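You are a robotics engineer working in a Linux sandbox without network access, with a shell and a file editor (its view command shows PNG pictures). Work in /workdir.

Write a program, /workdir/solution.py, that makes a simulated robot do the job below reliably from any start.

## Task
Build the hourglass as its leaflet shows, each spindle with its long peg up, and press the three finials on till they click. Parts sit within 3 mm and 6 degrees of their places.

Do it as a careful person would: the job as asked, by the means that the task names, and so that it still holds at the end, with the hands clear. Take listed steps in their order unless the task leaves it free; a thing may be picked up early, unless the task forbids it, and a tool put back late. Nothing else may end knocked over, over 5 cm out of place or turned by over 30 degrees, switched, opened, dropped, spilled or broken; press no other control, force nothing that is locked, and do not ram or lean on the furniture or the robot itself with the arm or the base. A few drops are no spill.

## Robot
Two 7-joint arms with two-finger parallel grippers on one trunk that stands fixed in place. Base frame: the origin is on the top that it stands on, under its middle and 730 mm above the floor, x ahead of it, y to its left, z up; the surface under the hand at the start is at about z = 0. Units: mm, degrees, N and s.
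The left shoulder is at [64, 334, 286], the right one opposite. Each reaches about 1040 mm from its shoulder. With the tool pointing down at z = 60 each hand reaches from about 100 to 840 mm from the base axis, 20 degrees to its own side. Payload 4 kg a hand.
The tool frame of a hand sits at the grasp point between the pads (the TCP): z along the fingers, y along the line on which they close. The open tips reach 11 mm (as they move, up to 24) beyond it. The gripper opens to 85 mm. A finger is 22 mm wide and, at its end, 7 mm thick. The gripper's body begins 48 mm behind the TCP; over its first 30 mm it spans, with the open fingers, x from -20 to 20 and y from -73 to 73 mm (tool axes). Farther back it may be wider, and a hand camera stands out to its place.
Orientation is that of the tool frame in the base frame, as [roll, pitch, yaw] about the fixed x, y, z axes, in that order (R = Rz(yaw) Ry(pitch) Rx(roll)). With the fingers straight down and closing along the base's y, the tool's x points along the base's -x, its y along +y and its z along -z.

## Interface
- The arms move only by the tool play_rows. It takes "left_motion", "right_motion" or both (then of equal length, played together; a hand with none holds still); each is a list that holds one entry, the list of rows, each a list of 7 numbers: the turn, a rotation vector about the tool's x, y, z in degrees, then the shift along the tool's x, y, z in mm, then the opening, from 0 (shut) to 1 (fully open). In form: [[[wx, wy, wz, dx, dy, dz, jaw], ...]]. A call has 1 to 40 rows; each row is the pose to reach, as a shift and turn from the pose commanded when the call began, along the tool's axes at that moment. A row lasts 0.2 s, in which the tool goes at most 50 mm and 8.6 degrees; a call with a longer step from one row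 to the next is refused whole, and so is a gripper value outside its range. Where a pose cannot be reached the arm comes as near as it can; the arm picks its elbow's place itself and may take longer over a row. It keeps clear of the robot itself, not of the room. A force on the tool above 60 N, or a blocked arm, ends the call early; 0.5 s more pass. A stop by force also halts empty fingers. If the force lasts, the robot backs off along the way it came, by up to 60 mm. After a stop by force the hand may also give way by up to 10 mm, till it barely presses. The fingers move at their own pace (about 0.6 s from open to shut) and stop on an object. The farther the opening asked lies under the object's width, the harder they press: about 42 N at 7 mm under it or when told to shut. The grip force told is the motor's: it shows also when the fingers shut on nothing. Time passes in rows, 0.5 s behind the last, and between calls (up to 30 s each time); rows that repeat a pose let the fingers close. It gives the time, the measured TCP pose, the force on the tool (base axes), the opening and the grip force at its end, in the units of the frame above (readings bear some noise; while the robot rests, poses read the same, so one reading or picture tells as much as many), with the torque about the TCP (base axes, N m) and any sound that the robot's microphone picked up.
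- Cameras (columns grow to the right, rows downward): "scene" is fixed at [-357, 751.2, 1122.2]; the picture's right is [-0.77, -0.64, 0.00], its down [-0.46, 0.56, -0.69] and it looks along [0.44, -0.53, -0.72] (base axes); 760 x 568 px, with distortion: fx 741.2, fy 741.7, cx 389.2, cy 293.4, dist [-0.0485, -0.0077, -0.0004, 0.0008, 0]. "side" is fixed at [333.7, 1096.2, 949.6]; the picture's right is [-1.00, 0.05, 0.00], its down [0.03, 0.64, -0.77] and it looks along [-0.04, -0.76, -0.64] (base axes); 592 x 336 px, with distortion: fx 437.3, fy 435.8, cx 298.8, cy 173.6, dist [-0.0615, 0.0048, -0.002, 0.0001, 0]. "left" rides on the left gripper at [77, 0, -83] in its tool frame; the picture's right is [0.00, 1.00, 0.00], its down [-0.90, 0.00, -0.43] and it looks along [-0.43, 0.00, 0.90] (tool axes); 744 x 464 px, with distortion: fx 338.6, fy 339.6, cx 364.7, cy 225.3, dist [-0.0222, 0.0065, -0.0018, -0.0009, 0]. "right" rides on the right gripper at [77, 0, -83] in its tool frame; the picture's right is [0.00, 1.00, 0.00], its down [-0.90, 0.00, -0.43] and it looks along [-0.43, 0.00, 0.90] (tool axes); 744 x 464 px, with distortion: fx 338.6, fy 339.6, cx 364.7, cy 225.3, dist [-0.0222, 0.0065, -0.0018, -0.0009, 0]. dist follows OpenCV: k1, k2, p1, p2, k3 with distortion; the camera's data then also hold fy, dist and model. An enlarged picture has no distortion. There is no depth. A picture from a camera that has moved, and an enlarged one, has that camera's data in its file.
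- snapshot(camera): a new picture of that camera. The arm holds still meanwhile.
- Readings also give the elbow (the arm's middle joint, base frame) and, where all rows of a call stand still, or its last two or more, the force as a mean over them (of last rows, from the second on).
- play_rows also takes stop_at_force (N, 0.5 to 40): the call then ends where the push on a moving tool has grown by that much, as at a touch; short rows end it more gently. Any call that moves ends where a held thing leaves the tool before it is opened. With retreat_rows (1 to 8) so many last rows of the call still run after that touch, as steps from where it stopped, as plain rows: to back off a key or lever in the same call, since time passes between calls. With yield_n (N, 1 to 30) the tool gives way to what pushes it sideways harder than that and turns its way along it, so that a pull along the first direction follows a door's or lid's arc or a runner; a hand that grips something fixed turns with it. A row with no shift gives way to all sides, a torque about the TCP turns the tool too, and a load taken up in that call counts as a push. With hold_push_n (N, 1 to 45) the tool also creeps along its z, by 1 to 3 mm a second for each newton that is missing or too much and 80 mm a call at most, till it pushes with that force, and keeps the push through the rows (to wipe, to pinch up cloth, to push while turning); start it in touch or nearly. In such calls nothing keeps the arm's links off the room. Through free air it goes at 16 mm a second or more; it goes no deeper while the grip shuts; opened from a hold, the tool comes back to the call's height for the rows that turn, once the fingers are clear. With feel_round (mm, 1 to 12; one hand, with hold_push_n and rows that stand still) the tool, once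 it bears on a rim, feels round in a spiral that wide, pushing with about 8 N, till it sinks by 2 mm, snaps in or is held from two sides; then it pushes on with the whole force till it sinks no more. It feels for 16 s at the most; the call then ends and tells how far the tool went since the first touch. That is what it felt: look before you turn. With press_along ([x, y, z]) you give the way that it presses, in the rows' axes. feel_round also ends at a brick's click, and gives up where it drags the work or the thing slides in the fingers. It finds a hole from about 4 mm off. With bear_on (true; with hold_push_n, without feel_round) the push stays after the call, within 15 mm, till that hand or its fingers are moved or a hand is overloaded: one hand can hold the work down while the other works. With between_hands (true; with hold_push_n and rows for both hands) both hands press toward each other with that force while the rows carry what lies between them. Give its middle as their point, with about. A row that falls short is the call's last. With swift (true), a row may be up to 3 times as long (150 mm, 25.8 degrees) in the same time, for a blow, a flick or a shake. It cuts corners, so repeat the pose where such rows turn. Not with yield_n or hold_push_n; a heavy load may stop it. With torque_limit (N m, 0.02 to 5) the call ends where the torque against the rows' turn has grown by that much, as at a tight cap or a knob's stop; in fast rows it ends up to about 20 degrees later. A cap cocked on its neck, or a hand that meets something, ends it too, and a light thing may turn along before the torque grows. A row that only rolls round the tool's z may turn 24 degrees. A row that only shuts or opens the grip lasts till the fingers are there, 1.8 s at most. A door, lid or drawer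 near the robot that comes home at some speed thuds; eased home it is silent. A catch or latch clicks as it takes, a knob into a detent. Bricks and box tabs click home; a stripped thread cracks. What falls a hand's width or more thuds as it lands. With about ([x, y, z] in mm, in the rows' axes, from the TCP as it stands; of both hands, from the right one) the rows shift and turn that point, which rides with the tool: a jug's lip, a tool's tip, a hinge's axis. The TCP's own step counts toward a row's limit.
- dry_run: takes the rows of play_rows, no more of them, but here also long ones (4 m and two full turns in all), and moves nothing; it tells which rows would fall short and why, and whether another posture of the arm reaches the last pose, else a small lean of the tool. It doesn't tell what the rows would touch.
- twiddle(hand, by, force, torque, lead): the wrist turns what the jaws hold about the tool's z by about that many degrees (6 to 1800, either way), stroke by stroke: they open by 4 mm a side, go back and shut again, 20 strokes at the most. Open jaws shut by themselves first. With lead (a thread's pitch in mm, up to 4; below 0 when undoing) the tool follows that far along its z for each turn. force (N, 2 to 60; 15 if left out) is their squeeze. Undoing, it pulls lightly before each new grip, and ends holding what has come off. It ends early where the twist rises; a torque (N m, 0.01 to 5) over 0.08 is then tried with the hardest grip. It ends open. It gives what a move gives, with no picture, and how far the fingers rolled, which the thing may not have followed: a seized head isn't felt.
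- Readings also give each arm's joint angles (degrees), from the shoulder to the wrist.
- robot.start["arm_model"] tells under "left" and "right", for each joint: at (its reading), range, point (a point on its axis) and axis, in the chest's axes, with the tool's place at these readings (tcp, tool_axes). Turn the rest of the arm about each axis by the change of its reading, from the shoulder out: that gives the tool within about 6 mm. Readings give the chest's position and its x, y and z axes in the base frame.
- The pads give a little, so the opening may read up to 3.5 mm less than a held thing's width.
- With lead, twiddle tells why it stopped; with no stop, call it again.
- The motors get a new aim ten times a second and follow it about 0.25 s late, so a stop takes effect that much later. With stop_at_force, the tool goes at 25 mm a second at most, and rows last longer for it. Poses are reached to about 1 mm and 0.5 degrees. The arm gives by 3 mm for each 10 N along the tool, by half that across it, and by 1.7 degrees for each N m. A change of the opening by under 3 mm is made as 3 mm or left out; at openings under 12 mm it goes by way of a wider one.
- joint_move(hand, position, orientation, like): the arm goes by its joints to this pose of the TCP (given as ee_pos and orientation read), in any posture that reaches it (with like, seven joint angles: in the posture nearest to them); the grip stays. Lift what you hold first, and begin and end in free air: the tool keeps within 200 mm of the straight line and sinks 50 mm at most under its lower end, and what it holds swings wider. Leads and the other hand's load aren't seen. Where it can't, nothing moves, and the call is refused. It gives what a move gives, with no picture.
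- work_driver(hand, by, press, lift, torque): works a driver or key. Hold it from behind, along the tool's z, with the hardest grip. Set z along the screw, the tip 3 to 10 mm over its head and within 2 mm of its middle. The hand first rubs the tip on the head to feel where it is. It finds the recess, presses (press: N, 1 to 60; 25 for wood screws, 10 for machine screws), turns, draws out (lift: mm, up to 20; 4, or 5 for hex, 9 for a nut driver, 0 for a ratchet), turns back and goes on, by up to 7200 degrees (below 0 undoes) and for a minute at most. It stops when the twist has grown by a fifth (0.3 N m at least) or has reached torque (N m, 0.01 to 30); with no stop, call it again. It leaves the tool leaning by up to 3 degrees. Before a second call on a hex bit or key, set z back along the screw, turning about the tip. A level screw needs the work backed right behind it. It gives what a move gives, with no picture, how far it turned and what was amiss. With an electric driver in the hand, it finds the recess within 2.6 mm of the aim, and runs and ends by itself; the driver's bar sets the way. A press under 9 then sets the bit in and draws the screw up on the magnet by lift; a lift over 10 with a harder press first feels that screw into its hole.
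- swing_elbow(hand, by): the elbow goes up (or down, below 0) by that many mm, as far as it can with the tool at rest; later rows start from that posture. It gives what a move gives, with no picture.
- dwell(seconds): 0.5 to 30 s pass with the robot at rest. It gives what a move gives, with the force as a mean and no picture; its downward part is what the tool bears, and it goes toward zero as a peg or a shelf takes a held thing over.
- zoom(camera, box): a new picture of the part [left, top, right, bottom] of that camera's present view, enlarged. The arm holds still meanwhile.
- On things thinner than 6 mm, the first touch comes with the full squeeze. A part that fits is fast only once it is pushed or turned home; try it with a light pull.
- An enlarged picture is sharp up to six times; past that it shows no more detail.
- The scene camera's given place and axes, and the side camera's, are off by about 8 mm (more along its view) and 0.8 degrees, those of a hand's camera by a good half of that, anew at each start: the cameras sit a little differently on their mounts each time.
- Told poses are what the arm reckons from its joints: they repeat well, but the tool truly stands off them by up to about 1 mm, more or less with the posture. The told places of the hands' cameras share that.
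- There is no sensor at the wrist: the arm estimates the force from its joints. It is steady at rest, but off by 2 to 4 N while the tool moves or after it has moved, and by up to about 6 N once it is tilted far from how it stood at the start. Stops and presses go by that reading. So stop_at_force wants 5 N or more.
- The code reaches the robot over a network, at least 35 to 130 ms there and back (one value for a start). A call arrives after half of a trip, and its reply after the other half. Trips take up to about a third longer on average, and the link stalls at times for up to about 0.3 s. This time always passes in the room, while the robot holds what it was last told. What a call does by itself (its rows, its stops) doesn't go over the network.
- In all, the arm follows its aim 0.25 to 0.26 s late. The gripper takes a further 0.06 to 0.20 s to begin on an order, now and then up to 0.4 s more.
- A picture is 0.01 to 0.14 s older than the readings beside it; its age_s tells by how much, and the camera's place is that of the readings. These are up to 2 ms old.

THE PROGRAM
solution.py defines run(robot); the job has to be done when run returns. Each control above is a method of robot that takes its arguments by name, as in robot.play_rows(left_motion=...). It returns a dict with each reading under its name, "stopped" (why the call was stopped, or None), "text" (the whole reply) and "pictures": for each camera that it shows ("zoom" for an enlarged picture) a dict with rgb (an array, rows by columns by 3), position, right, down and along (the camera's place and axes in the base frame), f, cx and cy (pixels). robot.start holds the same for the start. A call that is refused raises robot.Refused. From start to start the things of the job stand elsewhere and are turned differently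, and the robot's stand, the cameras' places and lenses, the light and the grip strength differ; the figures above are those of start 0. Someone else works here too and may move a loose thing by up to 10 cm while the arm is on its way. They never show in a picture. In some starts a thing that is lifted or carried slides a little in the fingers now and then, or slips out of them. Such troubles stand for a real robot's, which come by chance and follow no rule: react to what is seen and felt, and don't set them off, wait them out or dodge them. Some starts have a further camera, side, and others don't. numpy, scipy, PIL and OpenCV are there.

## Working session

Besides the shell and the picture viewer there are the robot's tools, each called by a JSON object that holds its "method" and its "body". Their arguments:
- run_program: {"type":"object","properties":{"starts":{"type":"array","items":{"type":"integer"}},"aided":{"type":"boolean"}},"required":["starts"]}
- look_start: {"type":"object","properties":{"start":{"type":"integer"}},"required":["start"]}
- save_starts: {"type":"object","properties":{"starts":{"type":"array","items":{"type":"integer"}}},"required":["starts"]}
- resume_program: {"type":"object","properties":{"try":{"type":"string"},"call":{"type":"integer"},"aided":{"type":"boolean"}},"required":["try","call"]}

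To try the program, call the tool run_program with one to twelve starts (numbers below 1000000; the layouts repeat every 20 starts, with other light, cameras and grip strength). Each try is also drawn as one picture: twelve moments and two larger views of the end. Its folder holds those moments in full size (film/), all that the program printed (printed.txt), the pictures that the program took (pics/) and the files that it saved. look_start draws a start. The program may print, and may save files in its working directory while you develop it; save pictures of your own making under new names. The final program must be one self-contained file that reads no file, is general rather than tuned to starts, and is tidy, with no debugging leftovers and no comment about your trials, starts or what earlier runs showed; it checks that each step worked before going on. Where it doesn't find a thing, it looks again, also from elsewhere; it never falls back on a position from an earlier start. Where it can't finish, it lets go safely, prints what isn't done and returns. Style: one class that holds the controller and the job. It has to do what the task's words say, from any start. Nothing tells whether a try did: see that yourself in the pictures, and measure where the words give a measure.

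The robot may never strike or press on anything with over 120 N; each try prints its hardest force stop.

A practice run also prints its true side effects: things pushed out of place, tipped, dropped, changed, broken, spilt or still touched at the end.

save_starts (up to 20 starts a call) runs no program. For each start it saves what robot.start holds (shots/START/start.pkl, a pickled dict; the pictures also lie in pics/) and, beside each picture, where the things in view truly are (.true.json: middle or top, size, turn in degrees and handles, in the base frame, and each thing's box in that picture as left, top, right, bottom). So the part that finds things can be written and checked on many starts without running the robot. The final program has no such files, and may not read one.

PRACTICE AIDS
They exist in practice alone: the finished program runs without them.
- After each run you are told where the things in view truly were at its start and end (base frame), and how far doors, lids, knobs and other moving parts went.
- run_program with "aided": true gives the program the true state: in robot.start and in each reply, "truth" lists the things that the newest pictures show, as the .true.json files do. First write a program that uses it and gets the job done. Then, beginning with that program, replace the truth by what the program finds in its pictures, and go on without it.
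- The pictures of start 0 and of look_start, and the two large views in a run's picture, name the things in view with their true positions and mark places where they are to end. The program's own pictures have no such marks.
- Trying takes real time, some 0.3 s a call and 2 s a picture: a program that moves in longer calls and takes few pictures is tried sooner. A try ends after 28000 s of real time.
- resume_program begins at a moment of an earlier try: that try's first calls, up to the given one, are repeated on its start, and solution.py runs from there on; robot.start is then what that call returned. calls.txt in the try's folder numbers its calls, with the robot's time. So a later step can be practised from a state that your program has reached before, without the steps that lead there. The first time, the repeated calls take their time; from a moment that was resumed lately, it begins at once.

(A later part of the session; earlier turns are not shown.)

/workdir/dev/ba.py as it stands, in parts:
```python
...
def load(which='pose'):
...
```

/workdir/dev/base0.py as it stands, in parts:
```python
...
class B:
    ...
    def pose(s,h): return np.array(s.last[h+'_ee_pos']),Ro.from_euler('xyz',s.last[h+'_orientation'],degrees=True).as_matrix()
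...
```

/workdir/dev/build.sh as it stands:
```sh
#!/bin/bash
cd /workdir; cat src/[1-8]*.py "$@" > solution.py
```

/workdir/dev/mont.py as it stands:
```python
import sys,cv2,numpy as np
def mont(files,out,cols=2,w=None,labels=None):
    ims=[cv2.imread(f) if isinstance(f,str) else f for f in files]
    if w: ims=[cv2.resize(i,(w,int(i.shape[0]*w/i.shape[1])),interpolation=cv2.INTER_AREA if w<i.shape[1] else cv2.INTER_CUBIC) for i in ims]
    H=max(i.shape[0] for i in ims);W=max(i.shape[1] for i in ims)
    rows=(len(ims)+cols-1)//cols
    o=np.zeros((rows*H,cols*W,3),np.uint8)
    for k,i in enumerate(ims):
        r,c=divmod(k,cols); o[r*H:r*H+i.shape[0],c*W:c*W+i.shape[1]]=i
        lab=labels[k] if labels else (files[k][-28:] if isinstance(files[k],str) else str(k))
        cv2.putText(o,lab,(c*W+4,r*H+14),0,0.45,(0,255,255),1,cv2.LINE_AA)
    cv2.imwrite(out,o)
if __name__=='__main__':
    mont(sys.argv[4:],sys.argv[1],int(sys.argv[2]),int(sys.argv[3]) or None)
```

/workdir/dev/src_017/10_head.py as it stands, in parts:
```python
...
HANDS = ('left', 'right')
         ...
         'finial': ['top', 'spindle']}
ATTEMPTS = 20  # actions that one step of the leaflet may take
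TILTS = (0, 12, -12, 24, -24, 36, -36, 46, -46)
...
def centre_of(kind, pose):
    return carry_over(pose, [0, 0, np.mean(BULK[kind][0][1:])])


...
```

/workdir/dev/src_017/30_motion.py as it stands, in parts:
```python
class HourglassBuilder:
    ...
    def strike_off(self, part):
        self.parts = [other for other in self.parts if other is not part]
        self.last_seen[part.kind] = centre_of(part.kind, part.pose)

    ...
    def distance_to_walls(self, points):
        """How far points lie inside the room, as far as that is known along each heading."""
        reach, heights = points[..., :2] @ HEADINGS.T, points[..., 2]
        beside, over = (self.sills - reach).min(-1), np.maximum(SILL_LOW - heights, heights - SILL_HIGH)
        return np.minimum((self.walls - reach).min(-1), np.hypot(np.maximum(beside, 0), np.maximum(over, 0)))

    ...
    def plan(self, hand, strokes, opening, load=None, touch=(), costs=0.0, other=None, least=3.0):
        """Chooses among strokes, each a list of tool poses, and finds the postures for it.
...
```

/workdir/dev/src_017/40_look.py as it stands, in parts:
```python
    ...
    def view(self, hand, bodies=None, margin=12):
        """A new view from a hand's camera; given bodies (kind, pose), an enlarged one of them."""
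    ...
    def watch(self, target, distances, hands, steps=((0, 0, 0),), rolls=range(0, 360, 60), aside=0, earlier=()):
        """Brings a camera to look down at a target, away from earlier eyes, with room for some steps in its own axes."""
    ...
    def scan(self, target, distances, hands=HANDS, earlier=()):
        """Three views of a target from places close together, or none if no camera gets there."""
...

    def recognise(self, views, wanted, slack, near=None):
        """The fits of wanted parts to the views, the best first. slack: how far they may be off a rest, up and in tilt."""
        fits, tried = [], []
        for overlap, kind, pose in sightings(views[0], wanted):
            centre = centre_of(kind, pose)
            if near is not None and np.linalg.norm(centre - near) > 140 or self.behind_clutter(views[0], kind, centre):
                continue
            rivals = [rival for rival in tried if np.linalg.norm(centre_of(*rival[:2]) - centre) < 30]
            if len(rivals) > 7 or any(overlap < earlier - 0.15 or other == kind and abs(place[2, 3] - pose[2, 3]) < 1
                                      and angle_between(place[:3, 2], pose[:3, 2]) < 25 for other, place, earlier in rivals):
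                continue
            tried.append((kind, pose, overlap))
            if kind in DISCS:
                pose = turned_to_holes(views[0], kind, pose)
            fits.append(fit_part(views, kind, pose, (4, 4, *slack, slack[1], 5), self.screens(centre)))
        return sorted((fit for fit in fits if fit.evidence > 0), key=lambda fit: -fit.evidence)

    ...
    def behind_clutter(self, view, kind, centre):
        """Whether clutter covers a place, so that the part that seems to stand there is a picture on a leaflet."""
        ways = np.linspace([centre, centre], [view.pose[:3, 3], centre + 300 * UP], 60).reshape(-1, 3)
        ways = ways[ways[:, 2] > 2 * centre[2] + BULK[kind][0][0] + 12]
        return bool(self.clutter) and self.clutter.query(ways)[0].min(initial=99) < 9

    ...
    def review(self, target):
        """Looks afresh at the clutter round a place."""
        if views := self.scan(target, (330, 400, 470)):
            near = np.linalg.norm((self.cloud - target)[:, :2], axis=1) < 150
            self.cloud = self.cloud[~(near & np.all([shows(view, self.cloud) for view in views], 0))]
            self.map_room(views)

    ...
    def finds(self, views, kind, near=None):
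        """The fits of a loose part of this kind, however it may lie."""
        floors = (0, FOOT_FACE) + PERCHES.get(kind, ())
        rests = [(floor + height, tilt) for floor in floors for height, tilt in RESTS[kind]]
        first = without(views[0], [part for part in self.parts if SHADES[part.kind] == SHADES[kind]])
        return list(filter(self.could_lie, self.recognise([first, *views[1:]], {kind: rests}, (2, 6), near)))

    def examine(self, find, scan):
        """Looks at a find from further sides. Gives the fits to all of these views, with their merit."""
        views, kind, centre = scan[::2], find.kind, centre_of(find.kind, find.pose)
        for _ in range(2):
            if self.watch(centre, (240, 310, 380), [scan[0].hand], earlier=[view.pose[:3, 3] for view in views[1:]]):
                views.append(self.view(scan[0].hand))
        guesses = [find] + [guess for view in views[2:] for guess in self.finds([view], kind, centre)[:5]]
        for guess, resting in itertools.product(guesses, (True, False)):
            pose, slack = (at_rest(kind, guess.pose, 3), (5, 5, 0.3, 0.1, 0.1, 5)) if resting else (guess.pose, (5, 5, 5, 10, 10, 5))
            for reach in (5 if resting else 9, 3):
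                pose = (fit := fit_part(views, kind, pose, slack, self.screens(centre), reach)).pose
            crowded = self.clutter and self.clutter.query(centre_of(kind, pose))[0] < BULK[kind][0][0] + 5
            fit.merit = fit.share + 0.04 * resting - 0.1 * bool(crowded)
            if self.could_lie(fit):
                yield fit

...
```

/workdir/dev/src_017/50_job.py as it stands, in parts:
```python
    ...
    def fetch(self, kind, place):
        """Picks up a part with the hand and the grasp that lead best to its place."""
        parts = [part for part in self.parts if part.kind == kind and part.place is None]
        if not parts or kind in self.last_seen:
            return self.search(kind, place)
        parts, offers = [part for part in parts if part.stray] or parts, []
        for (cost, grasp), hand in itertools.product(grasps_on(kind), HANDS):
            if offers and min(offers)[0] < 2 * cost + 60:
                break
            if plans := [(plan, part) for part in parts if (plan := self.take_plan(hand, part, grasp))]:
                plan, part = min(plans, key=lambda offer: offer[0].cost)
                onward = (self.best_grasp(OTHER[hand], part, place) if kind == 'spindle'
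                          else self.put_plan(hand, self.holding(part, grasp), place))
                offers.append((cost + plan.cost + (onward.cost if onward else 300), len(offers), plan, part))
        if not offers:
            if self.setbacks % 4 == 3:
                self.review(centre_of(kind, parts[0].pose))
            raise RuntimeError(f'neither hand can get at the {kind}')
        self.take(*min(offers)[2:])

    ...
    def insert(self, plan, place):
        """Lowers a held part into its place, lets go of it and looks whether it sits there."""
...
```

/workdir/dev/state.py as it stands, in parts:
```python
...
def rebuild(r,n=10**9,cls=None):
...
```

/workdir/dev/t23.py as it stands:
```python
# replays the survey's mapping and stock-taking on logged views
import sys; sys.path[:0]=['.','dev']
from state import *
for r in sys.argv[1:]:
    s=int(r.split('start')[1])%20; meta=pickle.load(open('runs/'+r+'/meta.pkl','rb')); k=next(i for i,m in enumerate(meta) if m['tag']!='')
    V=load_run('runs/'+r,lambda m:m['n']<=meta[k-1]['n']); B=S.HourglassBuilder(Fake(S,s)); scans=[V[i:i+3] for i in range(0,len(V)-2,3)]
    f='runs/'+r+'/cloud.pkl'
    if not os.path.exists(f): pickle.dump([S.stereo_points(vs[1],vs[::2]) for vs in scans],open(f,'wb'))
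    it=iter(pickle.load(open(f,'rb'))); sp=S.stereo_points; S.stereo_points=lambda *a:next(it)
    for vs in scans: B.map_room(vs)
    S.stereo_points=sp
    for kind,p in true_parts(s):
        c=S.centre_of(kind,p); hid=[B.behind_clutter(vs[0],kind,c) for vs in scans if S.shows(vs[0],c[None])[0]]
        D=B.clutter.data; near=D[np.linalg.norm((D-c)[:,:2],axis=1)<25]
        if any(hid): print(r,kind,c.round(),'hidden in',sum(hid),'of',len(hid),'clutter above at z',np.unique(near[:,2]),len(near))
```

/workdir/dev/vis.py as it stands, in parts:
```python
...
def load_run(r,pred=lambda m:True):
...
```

```bash
cd /workdir; sed -n 120,205p runs/017_start48/log.txt | cut -c1-180; cat dev/vis.py; cat dev/sim.py
```

```text
   noted spindle 14 [295.37 221.21  21.  ] off [-0.5  1.5  0. ] yaw -0.5 tilt 90.0/90
   noted glass 15 [ 398.83 -133.85   72.  ] off [-0.2  2.1  0. ] tilt 0.0/0
   noted finial 16 [284.63 -11.41  12.5 ] off [ 0.6  1.6 -0.5] tilt 0.0/0
   noted finial 17 [ 119.7  -113.94   12.5 ] off [ 3.7  3.1 -0.5] tilt 0.0/0
   noted finial 18 [63.01 90.4  12.5 ] off [ 3.   1.4 -0.5] tilt 0.0/0
> fetch seat
> search seat
> park left
  #143 jl t316 329.7 100.2 399.9 F 1.5 1.3 0.8 w 85.1 (28s)
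> park right
  #144 jr t320 439.9 -430.2 400.3 F 1.4 0.8 0.7 w 85.1 (3s)
  #145 jl t323 284.2 -13.1 373.9 F 1.7 0.0 2.9 w 85.1 (4s)
  #146 pl t324 284.2 -12.9 374.0 F 1.7 -0.1 2.8 w 85.1 (1s)
  #148 pl t325 330.0 -13.1 373.9 F -0.5 -0.2 3.1 w 85.1 (2s)
  #150 pl t327 328.6 29.4 389.7 F 1.5 -0.5 2.2 w 85.1 (1s)
   HOSTS seat share 0.00 n 0 moved [0. 0. 0.] 0.0 off [1.4 0.1 0. ] yaw -0.2 tilt 0.0/0
   PLACED seat False share 0.00 n 0 tilt 0.0 off [-225.6  222.1   17. ] tilt 0.0/0
  #152 jl t332 395.5 -13.4 301.6 F 0.2 0.9 4.8 w 85.1 (5s)
  #153 pl t333 395.6 -13.4 301.2 F 0.2 1.0 4.7 w 85.1 (1s)
  #155 pl t334 416.0 25.9 292.2 F 1.4 -0.7 2.0 w 85.1 (2s)
  #157 pl t336 384.8 47.6 314.2 F 1.5 -1.1 2.7 w 85.1 (2s)
   HOSTS seat share 0.65 n 1645 moved [-1.14  0.74 -0.44] -0.3 off [ 0.3  0.8 -0.4] yaw -0.4 tilt 0.1/0
   PLACED seat False share 0.40 n 834 tilt 1.9 off [-226.8  223.1   15.4] tilt 1.9/0
  #159 jl t346 396.6 106.5 469.2 F 2.8 -0.3 2.0 w 85.1 (11s)
  #160 jl t348 394.3 143.3 321.7 F 3.6 -1.4 4.3 w 85.1 (2s)
  #161 pl t349 394.5 143.3 321.8 F 3.5 -1.4 4.4 w 85.1 (1s)
  #163 pl t350 355.7 131.5 303.4 F 3.8 -0.7 3.2 w 85.1 (1s)
  #165 pl t351 351.5 98.1 333.1 F 2.2 0.9 1.7 w 85.1 (1s)
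   HOSTS seat share 0.61 n 1072 moved [-1.12  2.86 -0.62] -0.2 off [ 0.3  2.9 -0.6] yaw -0.3 tilt 0.1/0
   PLACED seat False share 0.40 n 534 tilt 4.0 off [-226.6  225.    13.6] tilt 4.0/0
   EXAMINE seat [ 480.21 -434.76   16.86] share 0.60
  #167 jl t366 395.9 -302.0 255.1 F 4.2 -0.5 4.5 w 85.1 (11s)
  #168 pl t367 395.9 -301.9 255.2 F 4.3 -0.5 4.4 w 85.1 (1s)
  #170 jl t368 395.8 -302.0 255.1 F 4.3 -0.5 4.4 w 85.1 (2s)
  #171 pl t369 395.9 -302.0 255.1 F 4.3 -0.5 4.4 w 85.1 (1s)
      merit 0.47 [ 483.42 -448.23    9.75] off [-3.6  9.8  2.8] tilt 10.8/0
      merit 0.42 [ 483.87 -454.08   20.98] off [-3.1  3.9 14. ] tilt 90.0/0
      merit 0.34 [ 479.57 -432.02    7.24] off [-7.4 26.   0.2] tilt 0.1/0
  #173 jl t381 152.3 25.1 238.9 F 1.9 -0.1 0.8 w 85.1 (12s)
  #174 pl t382 152.5 24.7 239.1 F 1.9 -0.2 0.7 w 85.1 (1s)
  #176 pl t383 174.6 -13.7 230.9 F 0.2 0.5 2.0 w 85.1 (1s)
  #178 pl t384 212.9 5.9 244.6 F -1.3 -0.2 2.7 w 85.1 (1s)
   HOSTS seat share 0.60 n 1032 moved [-1.97 -0.36  0.23] 0.4 off [-0.6 -0.3  0.2] yaw 0.2 tilt 0.0/0
   PLACED seat False share 0.00 n 0 tilt 0.0 off [-227.6  221.7   17.2] tilt 0.0/0
  #180 jl t391 340.5 123.3 363.6 F -0.6 0.4 1.2 w 85.1 (7s)
  #181 pl t392 340.4 123.0 363.1 F -0.5 0.3 1.3 w 85.1 (1s)
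  #183 pl t393 361.7 83.0 356.0 F 0.4 2.0 3.2 w 85.1 (2s)
  #185 pl t394 396.4 98.8 382.7 F 0.4 1.3 1.3 w 85.1 (1s)
   HOSTS seat share 0.00 n 0 moved [0. 0. 0.] 0.0 off [1.4 0.1 0. ] yaw -0.2 tilt 0.0/0
   PLACED seat False share 0.00 n 0 tilt 0.0 off [-225.6  222.1   17. ] tilt 0.0/0
  #187 jr t404 299.0 -288.0 276.5 F 0.7 0.5 -0.7 w 85.1 (9s)
  #188 pr t405 299.0 -288.0 276.6 F 0.6 0.7 -0.8 w 85.1 (1s)
  #190 pr t407 275.8 -323.4 260.7 F 1.1 3.0 -0.7 w 85.1 (1s)
  #192 pr t408 313.9 -347.2 257.1 F 0.7 1.9 -0.6 w 85.1 (2s)
   HOSTS seat share 0.69 n 1657 moved [-0.96 -0.06  0.41] 0.2 off [0.4 0.  0.4] yaw -0.0 tilt 0.0/0
   PLACED seat False share 0.38 n 888 tilt 5.3 off [-226.4  221.9   18.9] tilt 5.3/0
  #194 jl t420 126.5 187.1 216.9 F 1.9 -1.1 2.3 w 85.1 (10s)
  #195 pl t421 126.3 186.9 217.0 F 2.0 -1.2 2.4 w 85.1 (1s)
  #197 pl t422 108.6 147.4 201.7 F 1.7 0.9 1.8 w 85.1 (1s)
  #199 pl t424 133.2 125.7 233.9 F 1.9 0.6 0.7 w 85.1 (2s)
   HOSTS seat share 0.00 n 0 moved [0. 0. 0.] 0.0 off [1.4 0.1 0. ] yaw -0.2 tilt 0.0/0
   PLACED seat False share 0.00 n 0 tilt 0.0 off [-225.6  222.1   17. ] tilt 0.0/0
  #201 jr t434 384.7 -333.8 257.6 F 1.0 1.6 1.3 w 85.1 (12s)
  #202 pr t434 384.7 -333.9 257.5 F 0.9 1.6 1.3 w 85.1 (1s)
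  #204 pr t436 429.8 -334.3 258.9 F 1.1 2.3 -0.4 w 85.1 (2s)
  #206 pr t437 429.3 -306.5 293.4 F 1.3 3.0 -0.8 w 85.1 (2s)
   HOSTS seat share 0.62 n 1620 moved [ 0.43  0.57 -0.17] 1.6 off [ 1.8  0.7 -0.2] yaw 1.5 tilt 0.0/0
   PLACED seat False share 0.35 n 832 tilt 4.6 off [-224.9  222.8   14.8] tilt 4.6/0
  #208 jr t445 444.5 -202.8 295.1 F 2.4 0.3 -2.1 w 85.1 (7s)
  #209 pr t446 444.5 -202.8 294.9 F 2.5 0.2 -2.0 w 85.1 (1s)
  #211 pr t448 464.2 -164.7 307.3 F -0.2 2.0 -0.7 w 85.1 (2s)
  #213 pr t449 433.6 -159.5 340.1 F 0.0 2.1 -1.6 w 85.1 (2s)
   HOSTS seat share 0.69 n 1602 moved [-1.09  1.59 -0.23] -0.3 off [ 0.3  1.7 -0.2] yaw -0.4 tilt 0.0/0
   PLACED seat False share 0.41 n 836 tilt 4.9 off [-226.6  224.    14.8] tilt 4.9/0
   EXAMINE seat [-620.04  879.16   24.68] share 0.65
      merit 0.65 [-626.68  884.71   22.27] off [-1113.7  1342.7    15.3] tilt 100.8/0
      merit 0.57 [-638.05  897.62   19.32] off [-1125.1  1355.6    12.3] tilt 90.1/0
   noted seat 19 [-626.68  884.71   22.27] off [-1113.7  1342.7    15.3] tilt 100.8/0
> fetch seat
Setback: neither hand can get at the seat.
> fetch seat
Setback: neither hand can get at the seat.
> fetch seat
Setback: neither hand can get at the seat.
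> fetch seat
Setback: neither hand can get at the seat.
import sys; sys.path[:0]=['.','dev']
import pickle,time,json,cv2,numpy as np
from mont import mont; from lay import things
import solution as S
from types import SimpleNamespace
np.set_printoptions(precision=2,suppress=True,linewidth=170)
def loadv(path):
    path=path.replace('.png',''); d=json.load(open(path+'.json')); d['rgb']=cv2.imread(path+'.png')[:,:,::-1]
    v=S.view_of(d); v.blind=np.zeros(v.shades.shape[:2],bool); return v
def bgr(v):
    L=v.shades@np.linalg.inv(np.array([[1,1,1/3],[0,-2,1/3],[-1,1,1/3]])); im=np.exp(L)-6
    return np.ascontiguousarray(np.clip(im*(200/np.quantile(im,.98)),0,255)[:,:,::-1]).astype(np.uint8)
def draw(v,bodies,screens=(),im=None,col=None,k=1,reach=.5):
    im=cv2.resize(bgr(v),None,fx=k,fy=k,interpolation=cv2.INTER_CUBIC) if im is None else im
    p,a=S.visible_edges(v,bodies,list(screens))
    if len(p)<2: return im
    t,w=S.nearest_steps(v,p,a,reach)
    for q,ww in zip(S.project(v,p),w): cv2.circle(im,tuple((((q+.5)*k-.5)*8).astype(int)),8,col or ((0,255,0) if ww>.4 else (0,0,255)),-1,cv2.LINE_AA,3)
    return im
def crop(v,im,bodies,k=1,pad=15):
    p=np.concatenate([S.project(v,S.edges_of(kd,ps,v.pose[:3,3])[0]) for kd,ps in bodies])*k
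    lo=np.maximum(p.min(0)-pad,0).astype(int); hi=(p.max(0)+pad).astype(int); return im[lo[1]:hi[1],lo[0]:hi[0]]
def fitbox(im,w,h):
    f=min(w/im.shape[1],h/im.shape[0]); return cv2.resize(im,None,fx=f,fy=f,interpolation=cv2.INTER_AREA if f<1 else cv2.INTER_CUBIC)
KIND={'hourglass foot':'foot','cork seat':'seat','sand glass':'glass','knobbed hourglass top':'top','turned spindle':'spindle','acorn finial':'finial'}
def true_pose(t):
    k=KIND[t['name']]; c=np.array(t['centre'],float)
    if k=='spindle':
        ax=S.turn([0,0,t['yaw']])@[0,1,0]; return S.pose_of(c-7.5*ax,S.axes_from(ax,S.UP))
    return S.pose_of(c*[1,1,0])@S.spin(t['yaw']+90)
def true_parts(s): return [(KIND[t['name']],true_pose(t)) for t in things(s) if t['name'] in KIND]
import glob,os
def load_run(r,pred=lambda m:True):
    meta=pickle.load(open(r+'/meta.pkl','rb'))
    fs=[f for f in sorted(glob.glob(r+'/pics/*.png'),key=lambda f:int(os.path.basename(f).split('_')[0])) if not os.path.basename(f).startswith('000')]
    assert len(fs)==len(meta),(len(fs),len(meta))
    out=[]
    for m,f in zip(meta,fs):
        if pred(m):
            v=loadv(f); v.told=v.pose; v.slack=np.array(m['slack'])[:6]; v.hand=m['hand']; v.pose=m['pose']; v.fingers=m['fingers']; v.balls=m['balls']; v.blind=S.covered_by(v,*v.balls); v.m=m; v.file=f; out.append(v)
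    return out
"""The job's logic and planning on the kinematic stand-in, with perfect sight and with injected troubles."""
import sys; sys.path[:0]=['.','dev']
from state import *
import io,contextlib
RUN={}
for r in sorted(glob.glob('runs/01[2-9]_*/moves.pkl')):
    if 'walls' in pickle.load(open(r,'rb')) and '013_' not in r and '015_start30' not in r: RUN[int(r.split('start')[1].split('/')[0])%20]=r
RUN.setdefault(10,'runs/015_start30/moves.pkl')
def layout(s):
    T=true_parts(s); r=RUN[s].replace('moves','meta'); seen=[m for m in pickle.load(open(r,'rb'))if m['parts']]
    for m in seen[::-1]:
        if len(m['parts'])==10 and sum(b for k,p,b in m['parts'])==1:
            for k,p,b in m['parts']:
                if sum(kk==k for kk,_ in T)<S.COUNTS[k] and all(np.linalg.norm((p-q)[:3,3])>30 for kk,q in T): T.append((k,p))
    return T
class Sim(S.HourglassBuilder):
    def __init__(s,lay,seed,pdrop=0,pmove=0):
        super().__init__(Fake(S,lay)); s.lay=lay; s.rng=np.random.default_rng(seed); s.pdrop,s.pmove=pdrop,pmove; s.events=[]; s.fallen=[]; s.fuse=None
    def survey(s):
        d=pickle.load(open(RUN.get(s.lay),'rb')); s.fence_in(); s.ground=0; s.walls,s.sills,s.cloud=d['walls'],d['sills'],d['cloud']
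        if s.lay==10: s.walls=np.minimum(s.walls,pickle.load(open(RUN[8],'rb'))['walls']); s.sills=s.walls-80
        for k,p in layout(s.lay): s.note(k,p)
        s.sort_cloud()
    def free(s,kind,pose,me=None,gap=0):
        B=np.array(S.part_balls(kind)); c=S.carry_over(pose,B[:,:3]); r=B[:,3]-1
        names=[p.name for p in (s.built() if me is s.foot() else [me] if me else [])]+['table']
        ok=all((S.distance_to_solid(c,so)-r).min()>gap for so in s.solids() if so[0] not in names)
        return ok and s.distance_to_walls(c).min()>30 and (not s.clutter or s.clutter.query(c)[0].min()>55) and c[:,0].min()>-20
    def call(s,control,**a):
        if control=='play_rows':
            rep=s.robot.play_rows(**a)
            for h in S.HANDS:
                if s.load[h]: s.robot.st[h+'_width']=S.GRIP[s.load[h].kind][0]
            s.state.update(s.robot.st); return dict(rep)
        r=super().call(control,**a); h=a.get('hand')
        if h and s.load[h] and s.fuse is not None:
            s.fuse-=1
            if s.fuse<0:
                L=s.load[h]; s.fuse=None; at=S.centre_of(L.kind,s.tool(h)@L.pose); s.load[h]=None; L.part.pose=s.tool(h)@L.pose; s.strike_off(L.part)
                rests=S.RESTS[L.kind][L.kind=='spindle':]
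                for n in range(999):
                    ht,tilt=rests[s.rng.integers(len(rests))]; p=S.pose_of(S.UP*ht,S.turn([0,0,s.rng.uniform(0,360)])@S.turn([0,tilt,0]))
                    p=S.shifted(p,(at-S.centre_of(L.kind,p)+s.rng.normal(0,30+n,3))*[1,1,0])
                    if s.free(L.kind,p): break
                s.fallen.append((L.kind,p)); s.events.append(f'drop {L.kind} {S.centre_of(L.kind,p)[:2].round()} tilt {tilt}'); s.robot.st[h+'_width']=0
                raise RuntimeError('slipped')
        return r
    def grip(s,hand,part):
        s.jaw[hand]=0; s.state[hand+'_width']=s.robot.st[hand+'_width']=S.GRIP[part.kind][0]
        s.load[hand]=SimpleNamespace(part=part,kind=part.kind,pose=np.linalg.inv(s.tool(hand))@part.pose,balks=0)
        s.fuse=s.rng.integers(3) if s.rng.random()<s.pdrop else None
        return True
    def shove(s,part):
        if s.rng.random()<s.pmove:
            for n in range(99):
                p=S.shifted(part.pose,S.turn([0,0,s.rng.uniform(0,360)])[:,0]*s.rng.uniform(50,100))
                if s.free(part.kind,p,part,20 if part.kind!='foot' else 70):
                    s.events.append(f'move {part.kind} {p[:2,3].round()}'); part.pose=p
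                    if part.kind=='foot': s.move_assembly(p)
                    raise RuntimeError('moved')
    def view(s,*a,**k): pass
    def scan(s,target,distances,hands=S.HANDS,earlier=()):
        s.watch(target,distances,hands,((45,0,0),(0,0,0),(0,45,0)),earlier=earlier); return []
    def measure_part(s,hand,part):
        if part.kind!='spindle': s.shove(part)
    def measure_load(s,hand): pass
    def measure_assembly(s,hand):
        if len(s.built())==1: s.shove(s.foot())
    def in_place(s,*a): return True
    def lower(s,hand,goal,*a): s.slide(hand,goal); return 0
    def press(s,*a): s.clicks+=1
    def search(s,kind,place):
        for h in S.HANDS: s.park(h)
        s.scan(s.last_seen.pop(kind,np.zeros(3))*[1,1,0],(330,400,470)); s.note(*s.fallen.pop()).stray=True
    def persist(s,attempts,done,action,*a):
        def act(*a):
            try: action(*a)
            except RuntimeError as e:
                if str(e) not in('slipped','moved'): s.events.append(str(e))
                raise
        return super().persist(attempts,done,act,*a)
    def set_down(s,hand): s.events.append('set '+s.load[hand].kind); super().set_down(hand)
def brief(ev): return '; '.join(k+(f' x{n}' if (n:=len(list(g)))>1 else '') for k,g in S.itertools.groupby(ev))
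if __name__=='__main__':
    pd,pm=float(sys.argv[1]),float(sys.argv[2])
    for seed in map(int,sys.argv[3:]):
        t=time.process_time(); B=Sim(seed%20,seed,pd,pm)
        with contextlib.redirect_stdout(io.StringIO()): B.build(); u=B.undone(); B.finish()
        print(seed,'FAIL '+u[0] if u else 'ok',f'{time.process_time()-t:.0f}s',brief(B.events)[-420:] if u or len(B.events)<1 or os.environ.get('V') else len(B.events),flush=True)
```

```bash
cd /workdir; dev/build.sh; export OMP_NUM_THREADS=1; python - <<'E'
import sys; sys.path[:0]=['.','dev']
from state import *
d=pickle.load(open('runs/017_start48/moves.pkl','rb')); C=d['clutter']; c=np.array([487,-458,7])
near=C[np.linalg.norm((C-c)[:,:2],axis=1)<120]
print(len(C),len(near)); print(near.astype(int).tolist())
E
python dev/t23.py 017_start48; ls runs/017_start48/ ; ls runs
```

```text
13156 62
[[460, -480, 50], [460, -470, 50], [460, -460, 50], [470, -490, 50], [470, -480, 50], [470, -470, 50], [470, -460, 50], [470, -450, 50], [470, -440, 50], [480, -500, 50], [480, -490, 50], [480, -480, 50], [480, -470, 50], [480, -460, 50], [480, -450, 50], [480, -440, 50], [480, -430, 50], [490, -500, 50], [490, -490, 50], [490, -480, 50], [490, -470, 50], [490, -460, 50], [490, -450, 50], [490, -440, 50], [490, -430, 50], [500, -500, 50], [500, -490, 50], [500, -480, 50], [500, -470, 50], [500, -460, 50], [500, -450, 50], [500, -440, 50], [500, -430, 50], [500, -420, 50], [510, -500, 50], [510, -490, 50], [510, -480, 50], [510, -470, 50], [510, -460, 50], [510, -450, 50], [510, -440, 50], [510, -430, 50], [510, -420, 50], [520, -500, 50], [520, -490, 50], [520, -480, 50], [520, -470, 50], [520, -460, 50], [520, -450, 50], [520, -440, 50], [520, -430, 50], [520, -420, 50], [530, -490, 50], [530, -480, 50], [530, -470, 50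], [530, -460, 50], [530, -450, 50], [530, -440, 50], [530, -430, 50], [530, -420, 50], [540, -440, 50], [540, -430, 50]]
017_start48 seat [ 487. -458.    7.] hidden in 7 of 7 clutter above at z [50.] 20
calls.txt
cloud.pkl
film
film.png
log.txt
meta.pkl
moves.pkl
pics
printed.txt
solution.py
002_start9
003_start0
004_start13
005_start13
006_start13
007_start13
008_start13
008_start17
008_start18
009_start10
009_start11
009_start12
009_start14
009_start15
009_start16
009_start2
009_start3
009_start5
009_start6
009_start8
009_start9
010_start10
010_start12
010_start16
010_start2
010_start9
011_start0
012_start1
012_start11
012_start13
012_start14
012_start4
012_start8
013_start0
013_start11
013_start2
013_start3
013_start5
013_start8
014_start0
014_start11
014_start2
014_start3
014_start5
014_start8
015_start21
015_start24
015_start26
015_start27
015_start29
015_start30
015_start32
015_start35
015_start36
015_start37
015_start38
015_start39
016_start20
016_start21
016_start22
016_start23
016_start25
016_start26
016_start27
016_start30
016_start32
016_start33
016_start34
016_start36
017_start40
017_start41
017_start42
017_start43
017_start44
017_start45
017_start46
017_start47
017_start48
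017_start49
017_start50
017_start51
```

```bash
cd /workdir; export OMP_NUM_THREADS=1; cat dev/show.py; python dev/show.py 017_start46 354 360 361 371; python - <<'E'
import sys; sys.path[:0]=['.','dev']
from state import *
B=rebuild('017_start46',365)
print([(p.kind,S.centre_of(p.kind,p.pose).round()) for p in B.parts])
c=np.array([670,12,10]); C=B.clutter.data; d=np.linalg.norm(C-c,axis=1); print(np.sort(d)[:5], C[np.argsort(d)[:8]], B.distance_to_walls(c[None]))
E
```

```text
import sys; sys.path[:0]=['.','dev']
from vis import *
r=sys.argv[1]; ns=[int(a) for a in sys.argv[2:]]
vs=load_run('runs/'+r,lambda m:m['n'] in ns)
ims=[]
for v in vs:
    m=v.m; bodies=[(k,p) for k,p,b in m['parts'] if b]
    scr=[(m['load'][0],m['tool']@m['load'][1])] if m['load'] else []
    im=draw(v,bodies+scr) if bodies+scr else bgr(v)
    cv2.putText(im,f"{m['n']} {m['tag']}",(5,20),0,.6,(255,0,0),2); ims.append(fitbox(im,744,464))
W=2; H=(len(ims)+1)//2; out=np.zeros((464*H,744*min(W,len(ims)),3),np.uint8)
for i,im in enumerate(ims): out[i//2*464:i//2*464+im.shape[0],i%2*744:i%2*744+im.shape[1]]=im
cv2.imwrite('v/show.png',out)
[('spindle', array([311., 193.,  92.])), ('spindle', array([246., 236.,  92.])), ('foot', array([266., 196.,  11.])), ('spindle', array([241., 158.,  92.])), ('top', array([266., 196., 170.])), ('glass', array([266., 196.,  94.])), ('finial', array([246., 236., 190.])), ('seat', array([266., 196.,  24.])), ('finial', array([123., 271.,  12.])), ('finial', array([670.,  13.,  11.]))]
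[110.74 114.82 115.6  116.38 120.93] [[750.  70.  60.]
 [750. -60.  50.]
 [750.  70.  70.]
 [760. -50.  50.]
 [750.  80.  70.]
 [750.  70.  80.]
 [750. -70.  50.]
 [760. -60.  50.]] [85.]
```

View /workdir/v/show.png

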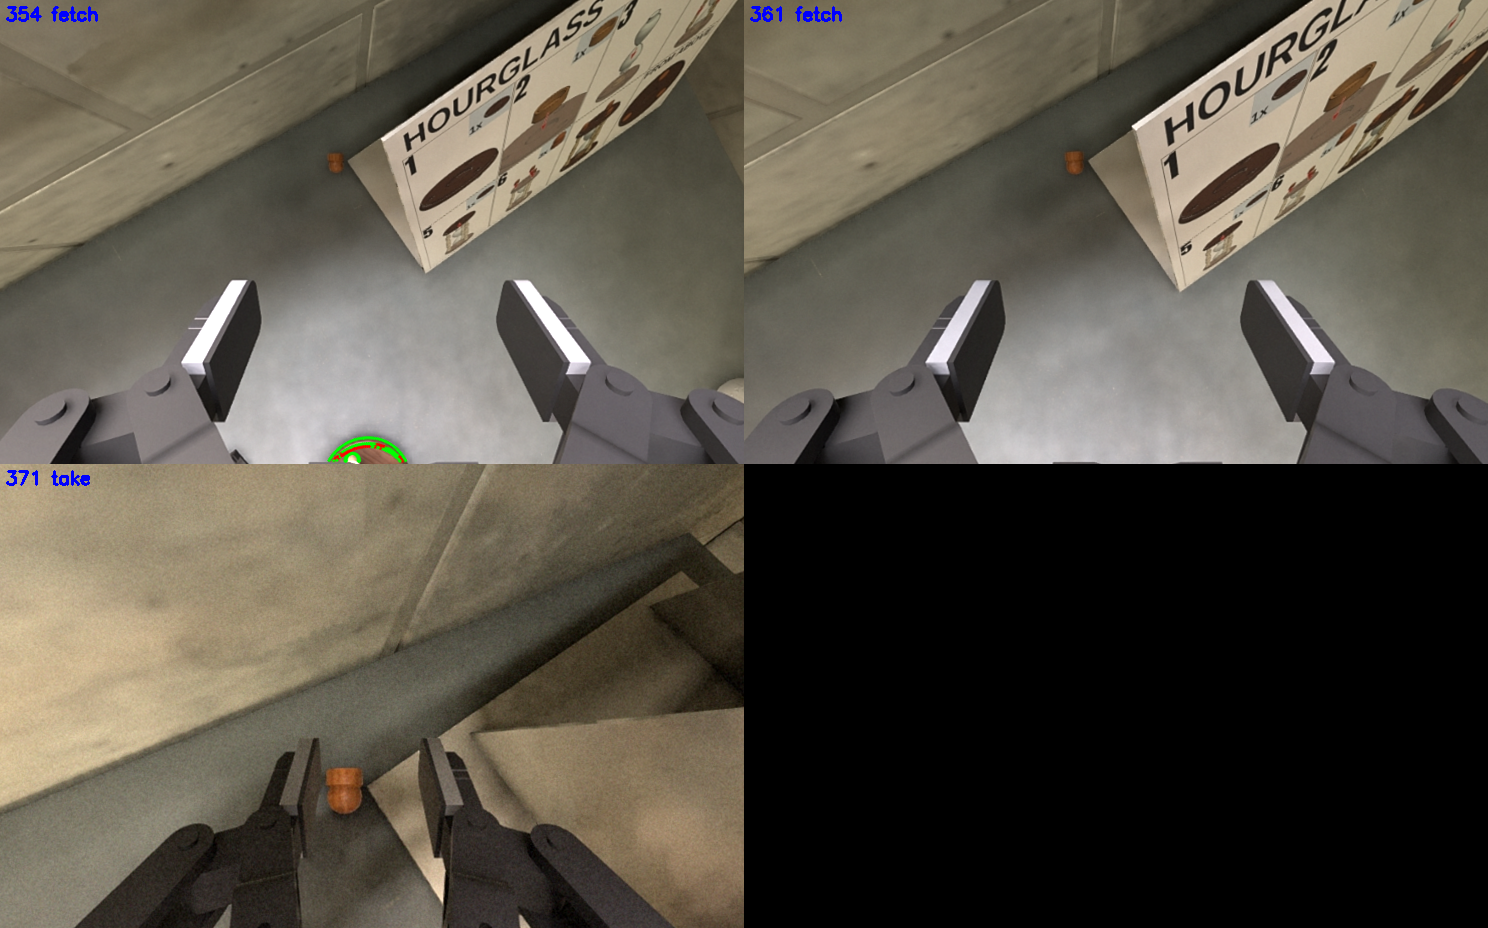

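```bash
cd /workdir; python - <<'E'
import sys; sys.path.insert(0,'/workdir/dev'); from ed import *
sub('40','''    def recognise(self, views, wanted, slack, near=None):
        """The fits of wanted parts to the views, the best first. slack: how far they may be off a rest, up and in tilt."""
''','''    def recognise(self, views, wanted, slack, near=None, wary=True):
        """The fits of wanted parts to the views, the best first.

        slack: how far they may be off a rest, up and in tilt. wary: passes over what clutter should hide.
        """
''')
sub('40','''            if near is not None and np.linalg.norm(centre - near) > 140 or self.behind_clutter(views[0], kind, centre):
''','''            if near is not None and np.linalg.norm(centre - near) > 140 or wary and self.behind_clutter(views[0], kind, centre):
''')
sub('40','''{kind: rests}, (2, 6), near)))''','''{kind: rests}, (2, 6), near, wary=False)))''')
sub('40','''        """Looks at a find from further sides. Gives the fits to all of these views, with their merit."""
''','''        """Looks at a find from further sides, if a camera gets there. Gives the fits to all the views, with their merit."""
''')
sub('40','''            if self.watch(centre, (240, 310, 380), [scan[0].hand], earlier=[view.pose[:3, 3] for view in views[1:]]):
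                views.append(self.view(scan[0].hand))
''','''            if plan := self.watch(centre, (240, 310, 380), HANDS, earlier=[view.pose[:3, 3] for view in views[1:]]):
                views.append(self.view(plan.hand))
        if len(views) < 3:
            return
''')
sub('50','''            if self.setbacks % 4 == 3:
                self.review(centre_of(kind, parts[0].pose))
''','''            if self.setbacks % 16 == 15:
                self.strike_off(parts[0])
            elif self.setbacks % 4 == 3:
                self.review(centre_of(kind, parts[0].pose))
''')
sub('10','ATTEMPTS = 20','ATTEMPTS = 28')
E
dev/build.sh; export OMP_NUM_THREADS=1; cat > dev/t25.py <<'E'
# finds (no examine) on the logged scans of a search
import sys; sys.path[:0]=['.','dev']
from state import *
r,kind=sys.argv[1:3]; first=list(map(int,sys.argv[3:]))
V=load_run('runs/'+r,lambda m:m['tag']=='search'); B=rebuild(r,V[0].m['n']); by={v.m['n']:v for v in V}
for n in first:
    vs=[by[n],by[n+2],by[n+4]]; t=time.process_time(); F=B.finds(vs,kind)+B.finds(vs[::-1],kind)
    print(n,f'{time.process_time()-t:.0f}s',[(S.centre_of(kind,f.pose).round().tolist(),round(f.share,2)) for f in F])
E
python dev/t25.py 017_start48 seat 147 154 162 175 182 189 196 203 210
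```

```text
147 5s []
154 1s []
162 6s [([485.0, -454.0, 7.0], np.float64(0.62)), ([480.0, -435.0, 17.0], np.float64(0.6)), ([485.0, -455.0, 6.0], np.float64(0.62)), ([480.0, -435.0, 17.0], np.float64(0.6)), ([485.0, -454.0, 7.0], np.float64(0.62)), ([480.0, -436.0, 16.0], np.float64(0.6)), ([484.0, -454.0, 7.0], np.float64(0.63)), ([483.0, -446.0, 15.0], np.float64(0.62)), ([483.0, -446.0, 15.0], np.float64(0.61)), ([480.0, -436.0, 16.0], np.float64(0.6)), ([481.0, -439.0, 18.0], np.float64(0.5)), ([482.0, -440.0, 17.0], np.float64(0.49))]
175 1s []
182 13s []
189 1s []
196 1s []
203 3s []
210 12s [([-617.0, 876.0, 26.0], np.float64(0.65)), ([-616.0, 875.0, 26.0], np.float64(0.59)), ([-625.0, 880.0, 24.0], np.float64(0.53)), ([-621.0, 880.0, 25.0], np.float64(0.51)), ([-610.0, 873.0, 27.0], np.float64(0.5)), ([-608.0, 873.0, 27.0], np.float64(0.5)), ([-613.0, 868.0, 27.0], np.float64(0.48)), ([-616.0, 872.0, 26.0], np.float64(0.48))]
```

```bash
cd /workdir; cp -r src dev/src_018; dev/build.sh dev/harness.py dev/job1.py; python -c "import solution"
```

```text
(no output)
```

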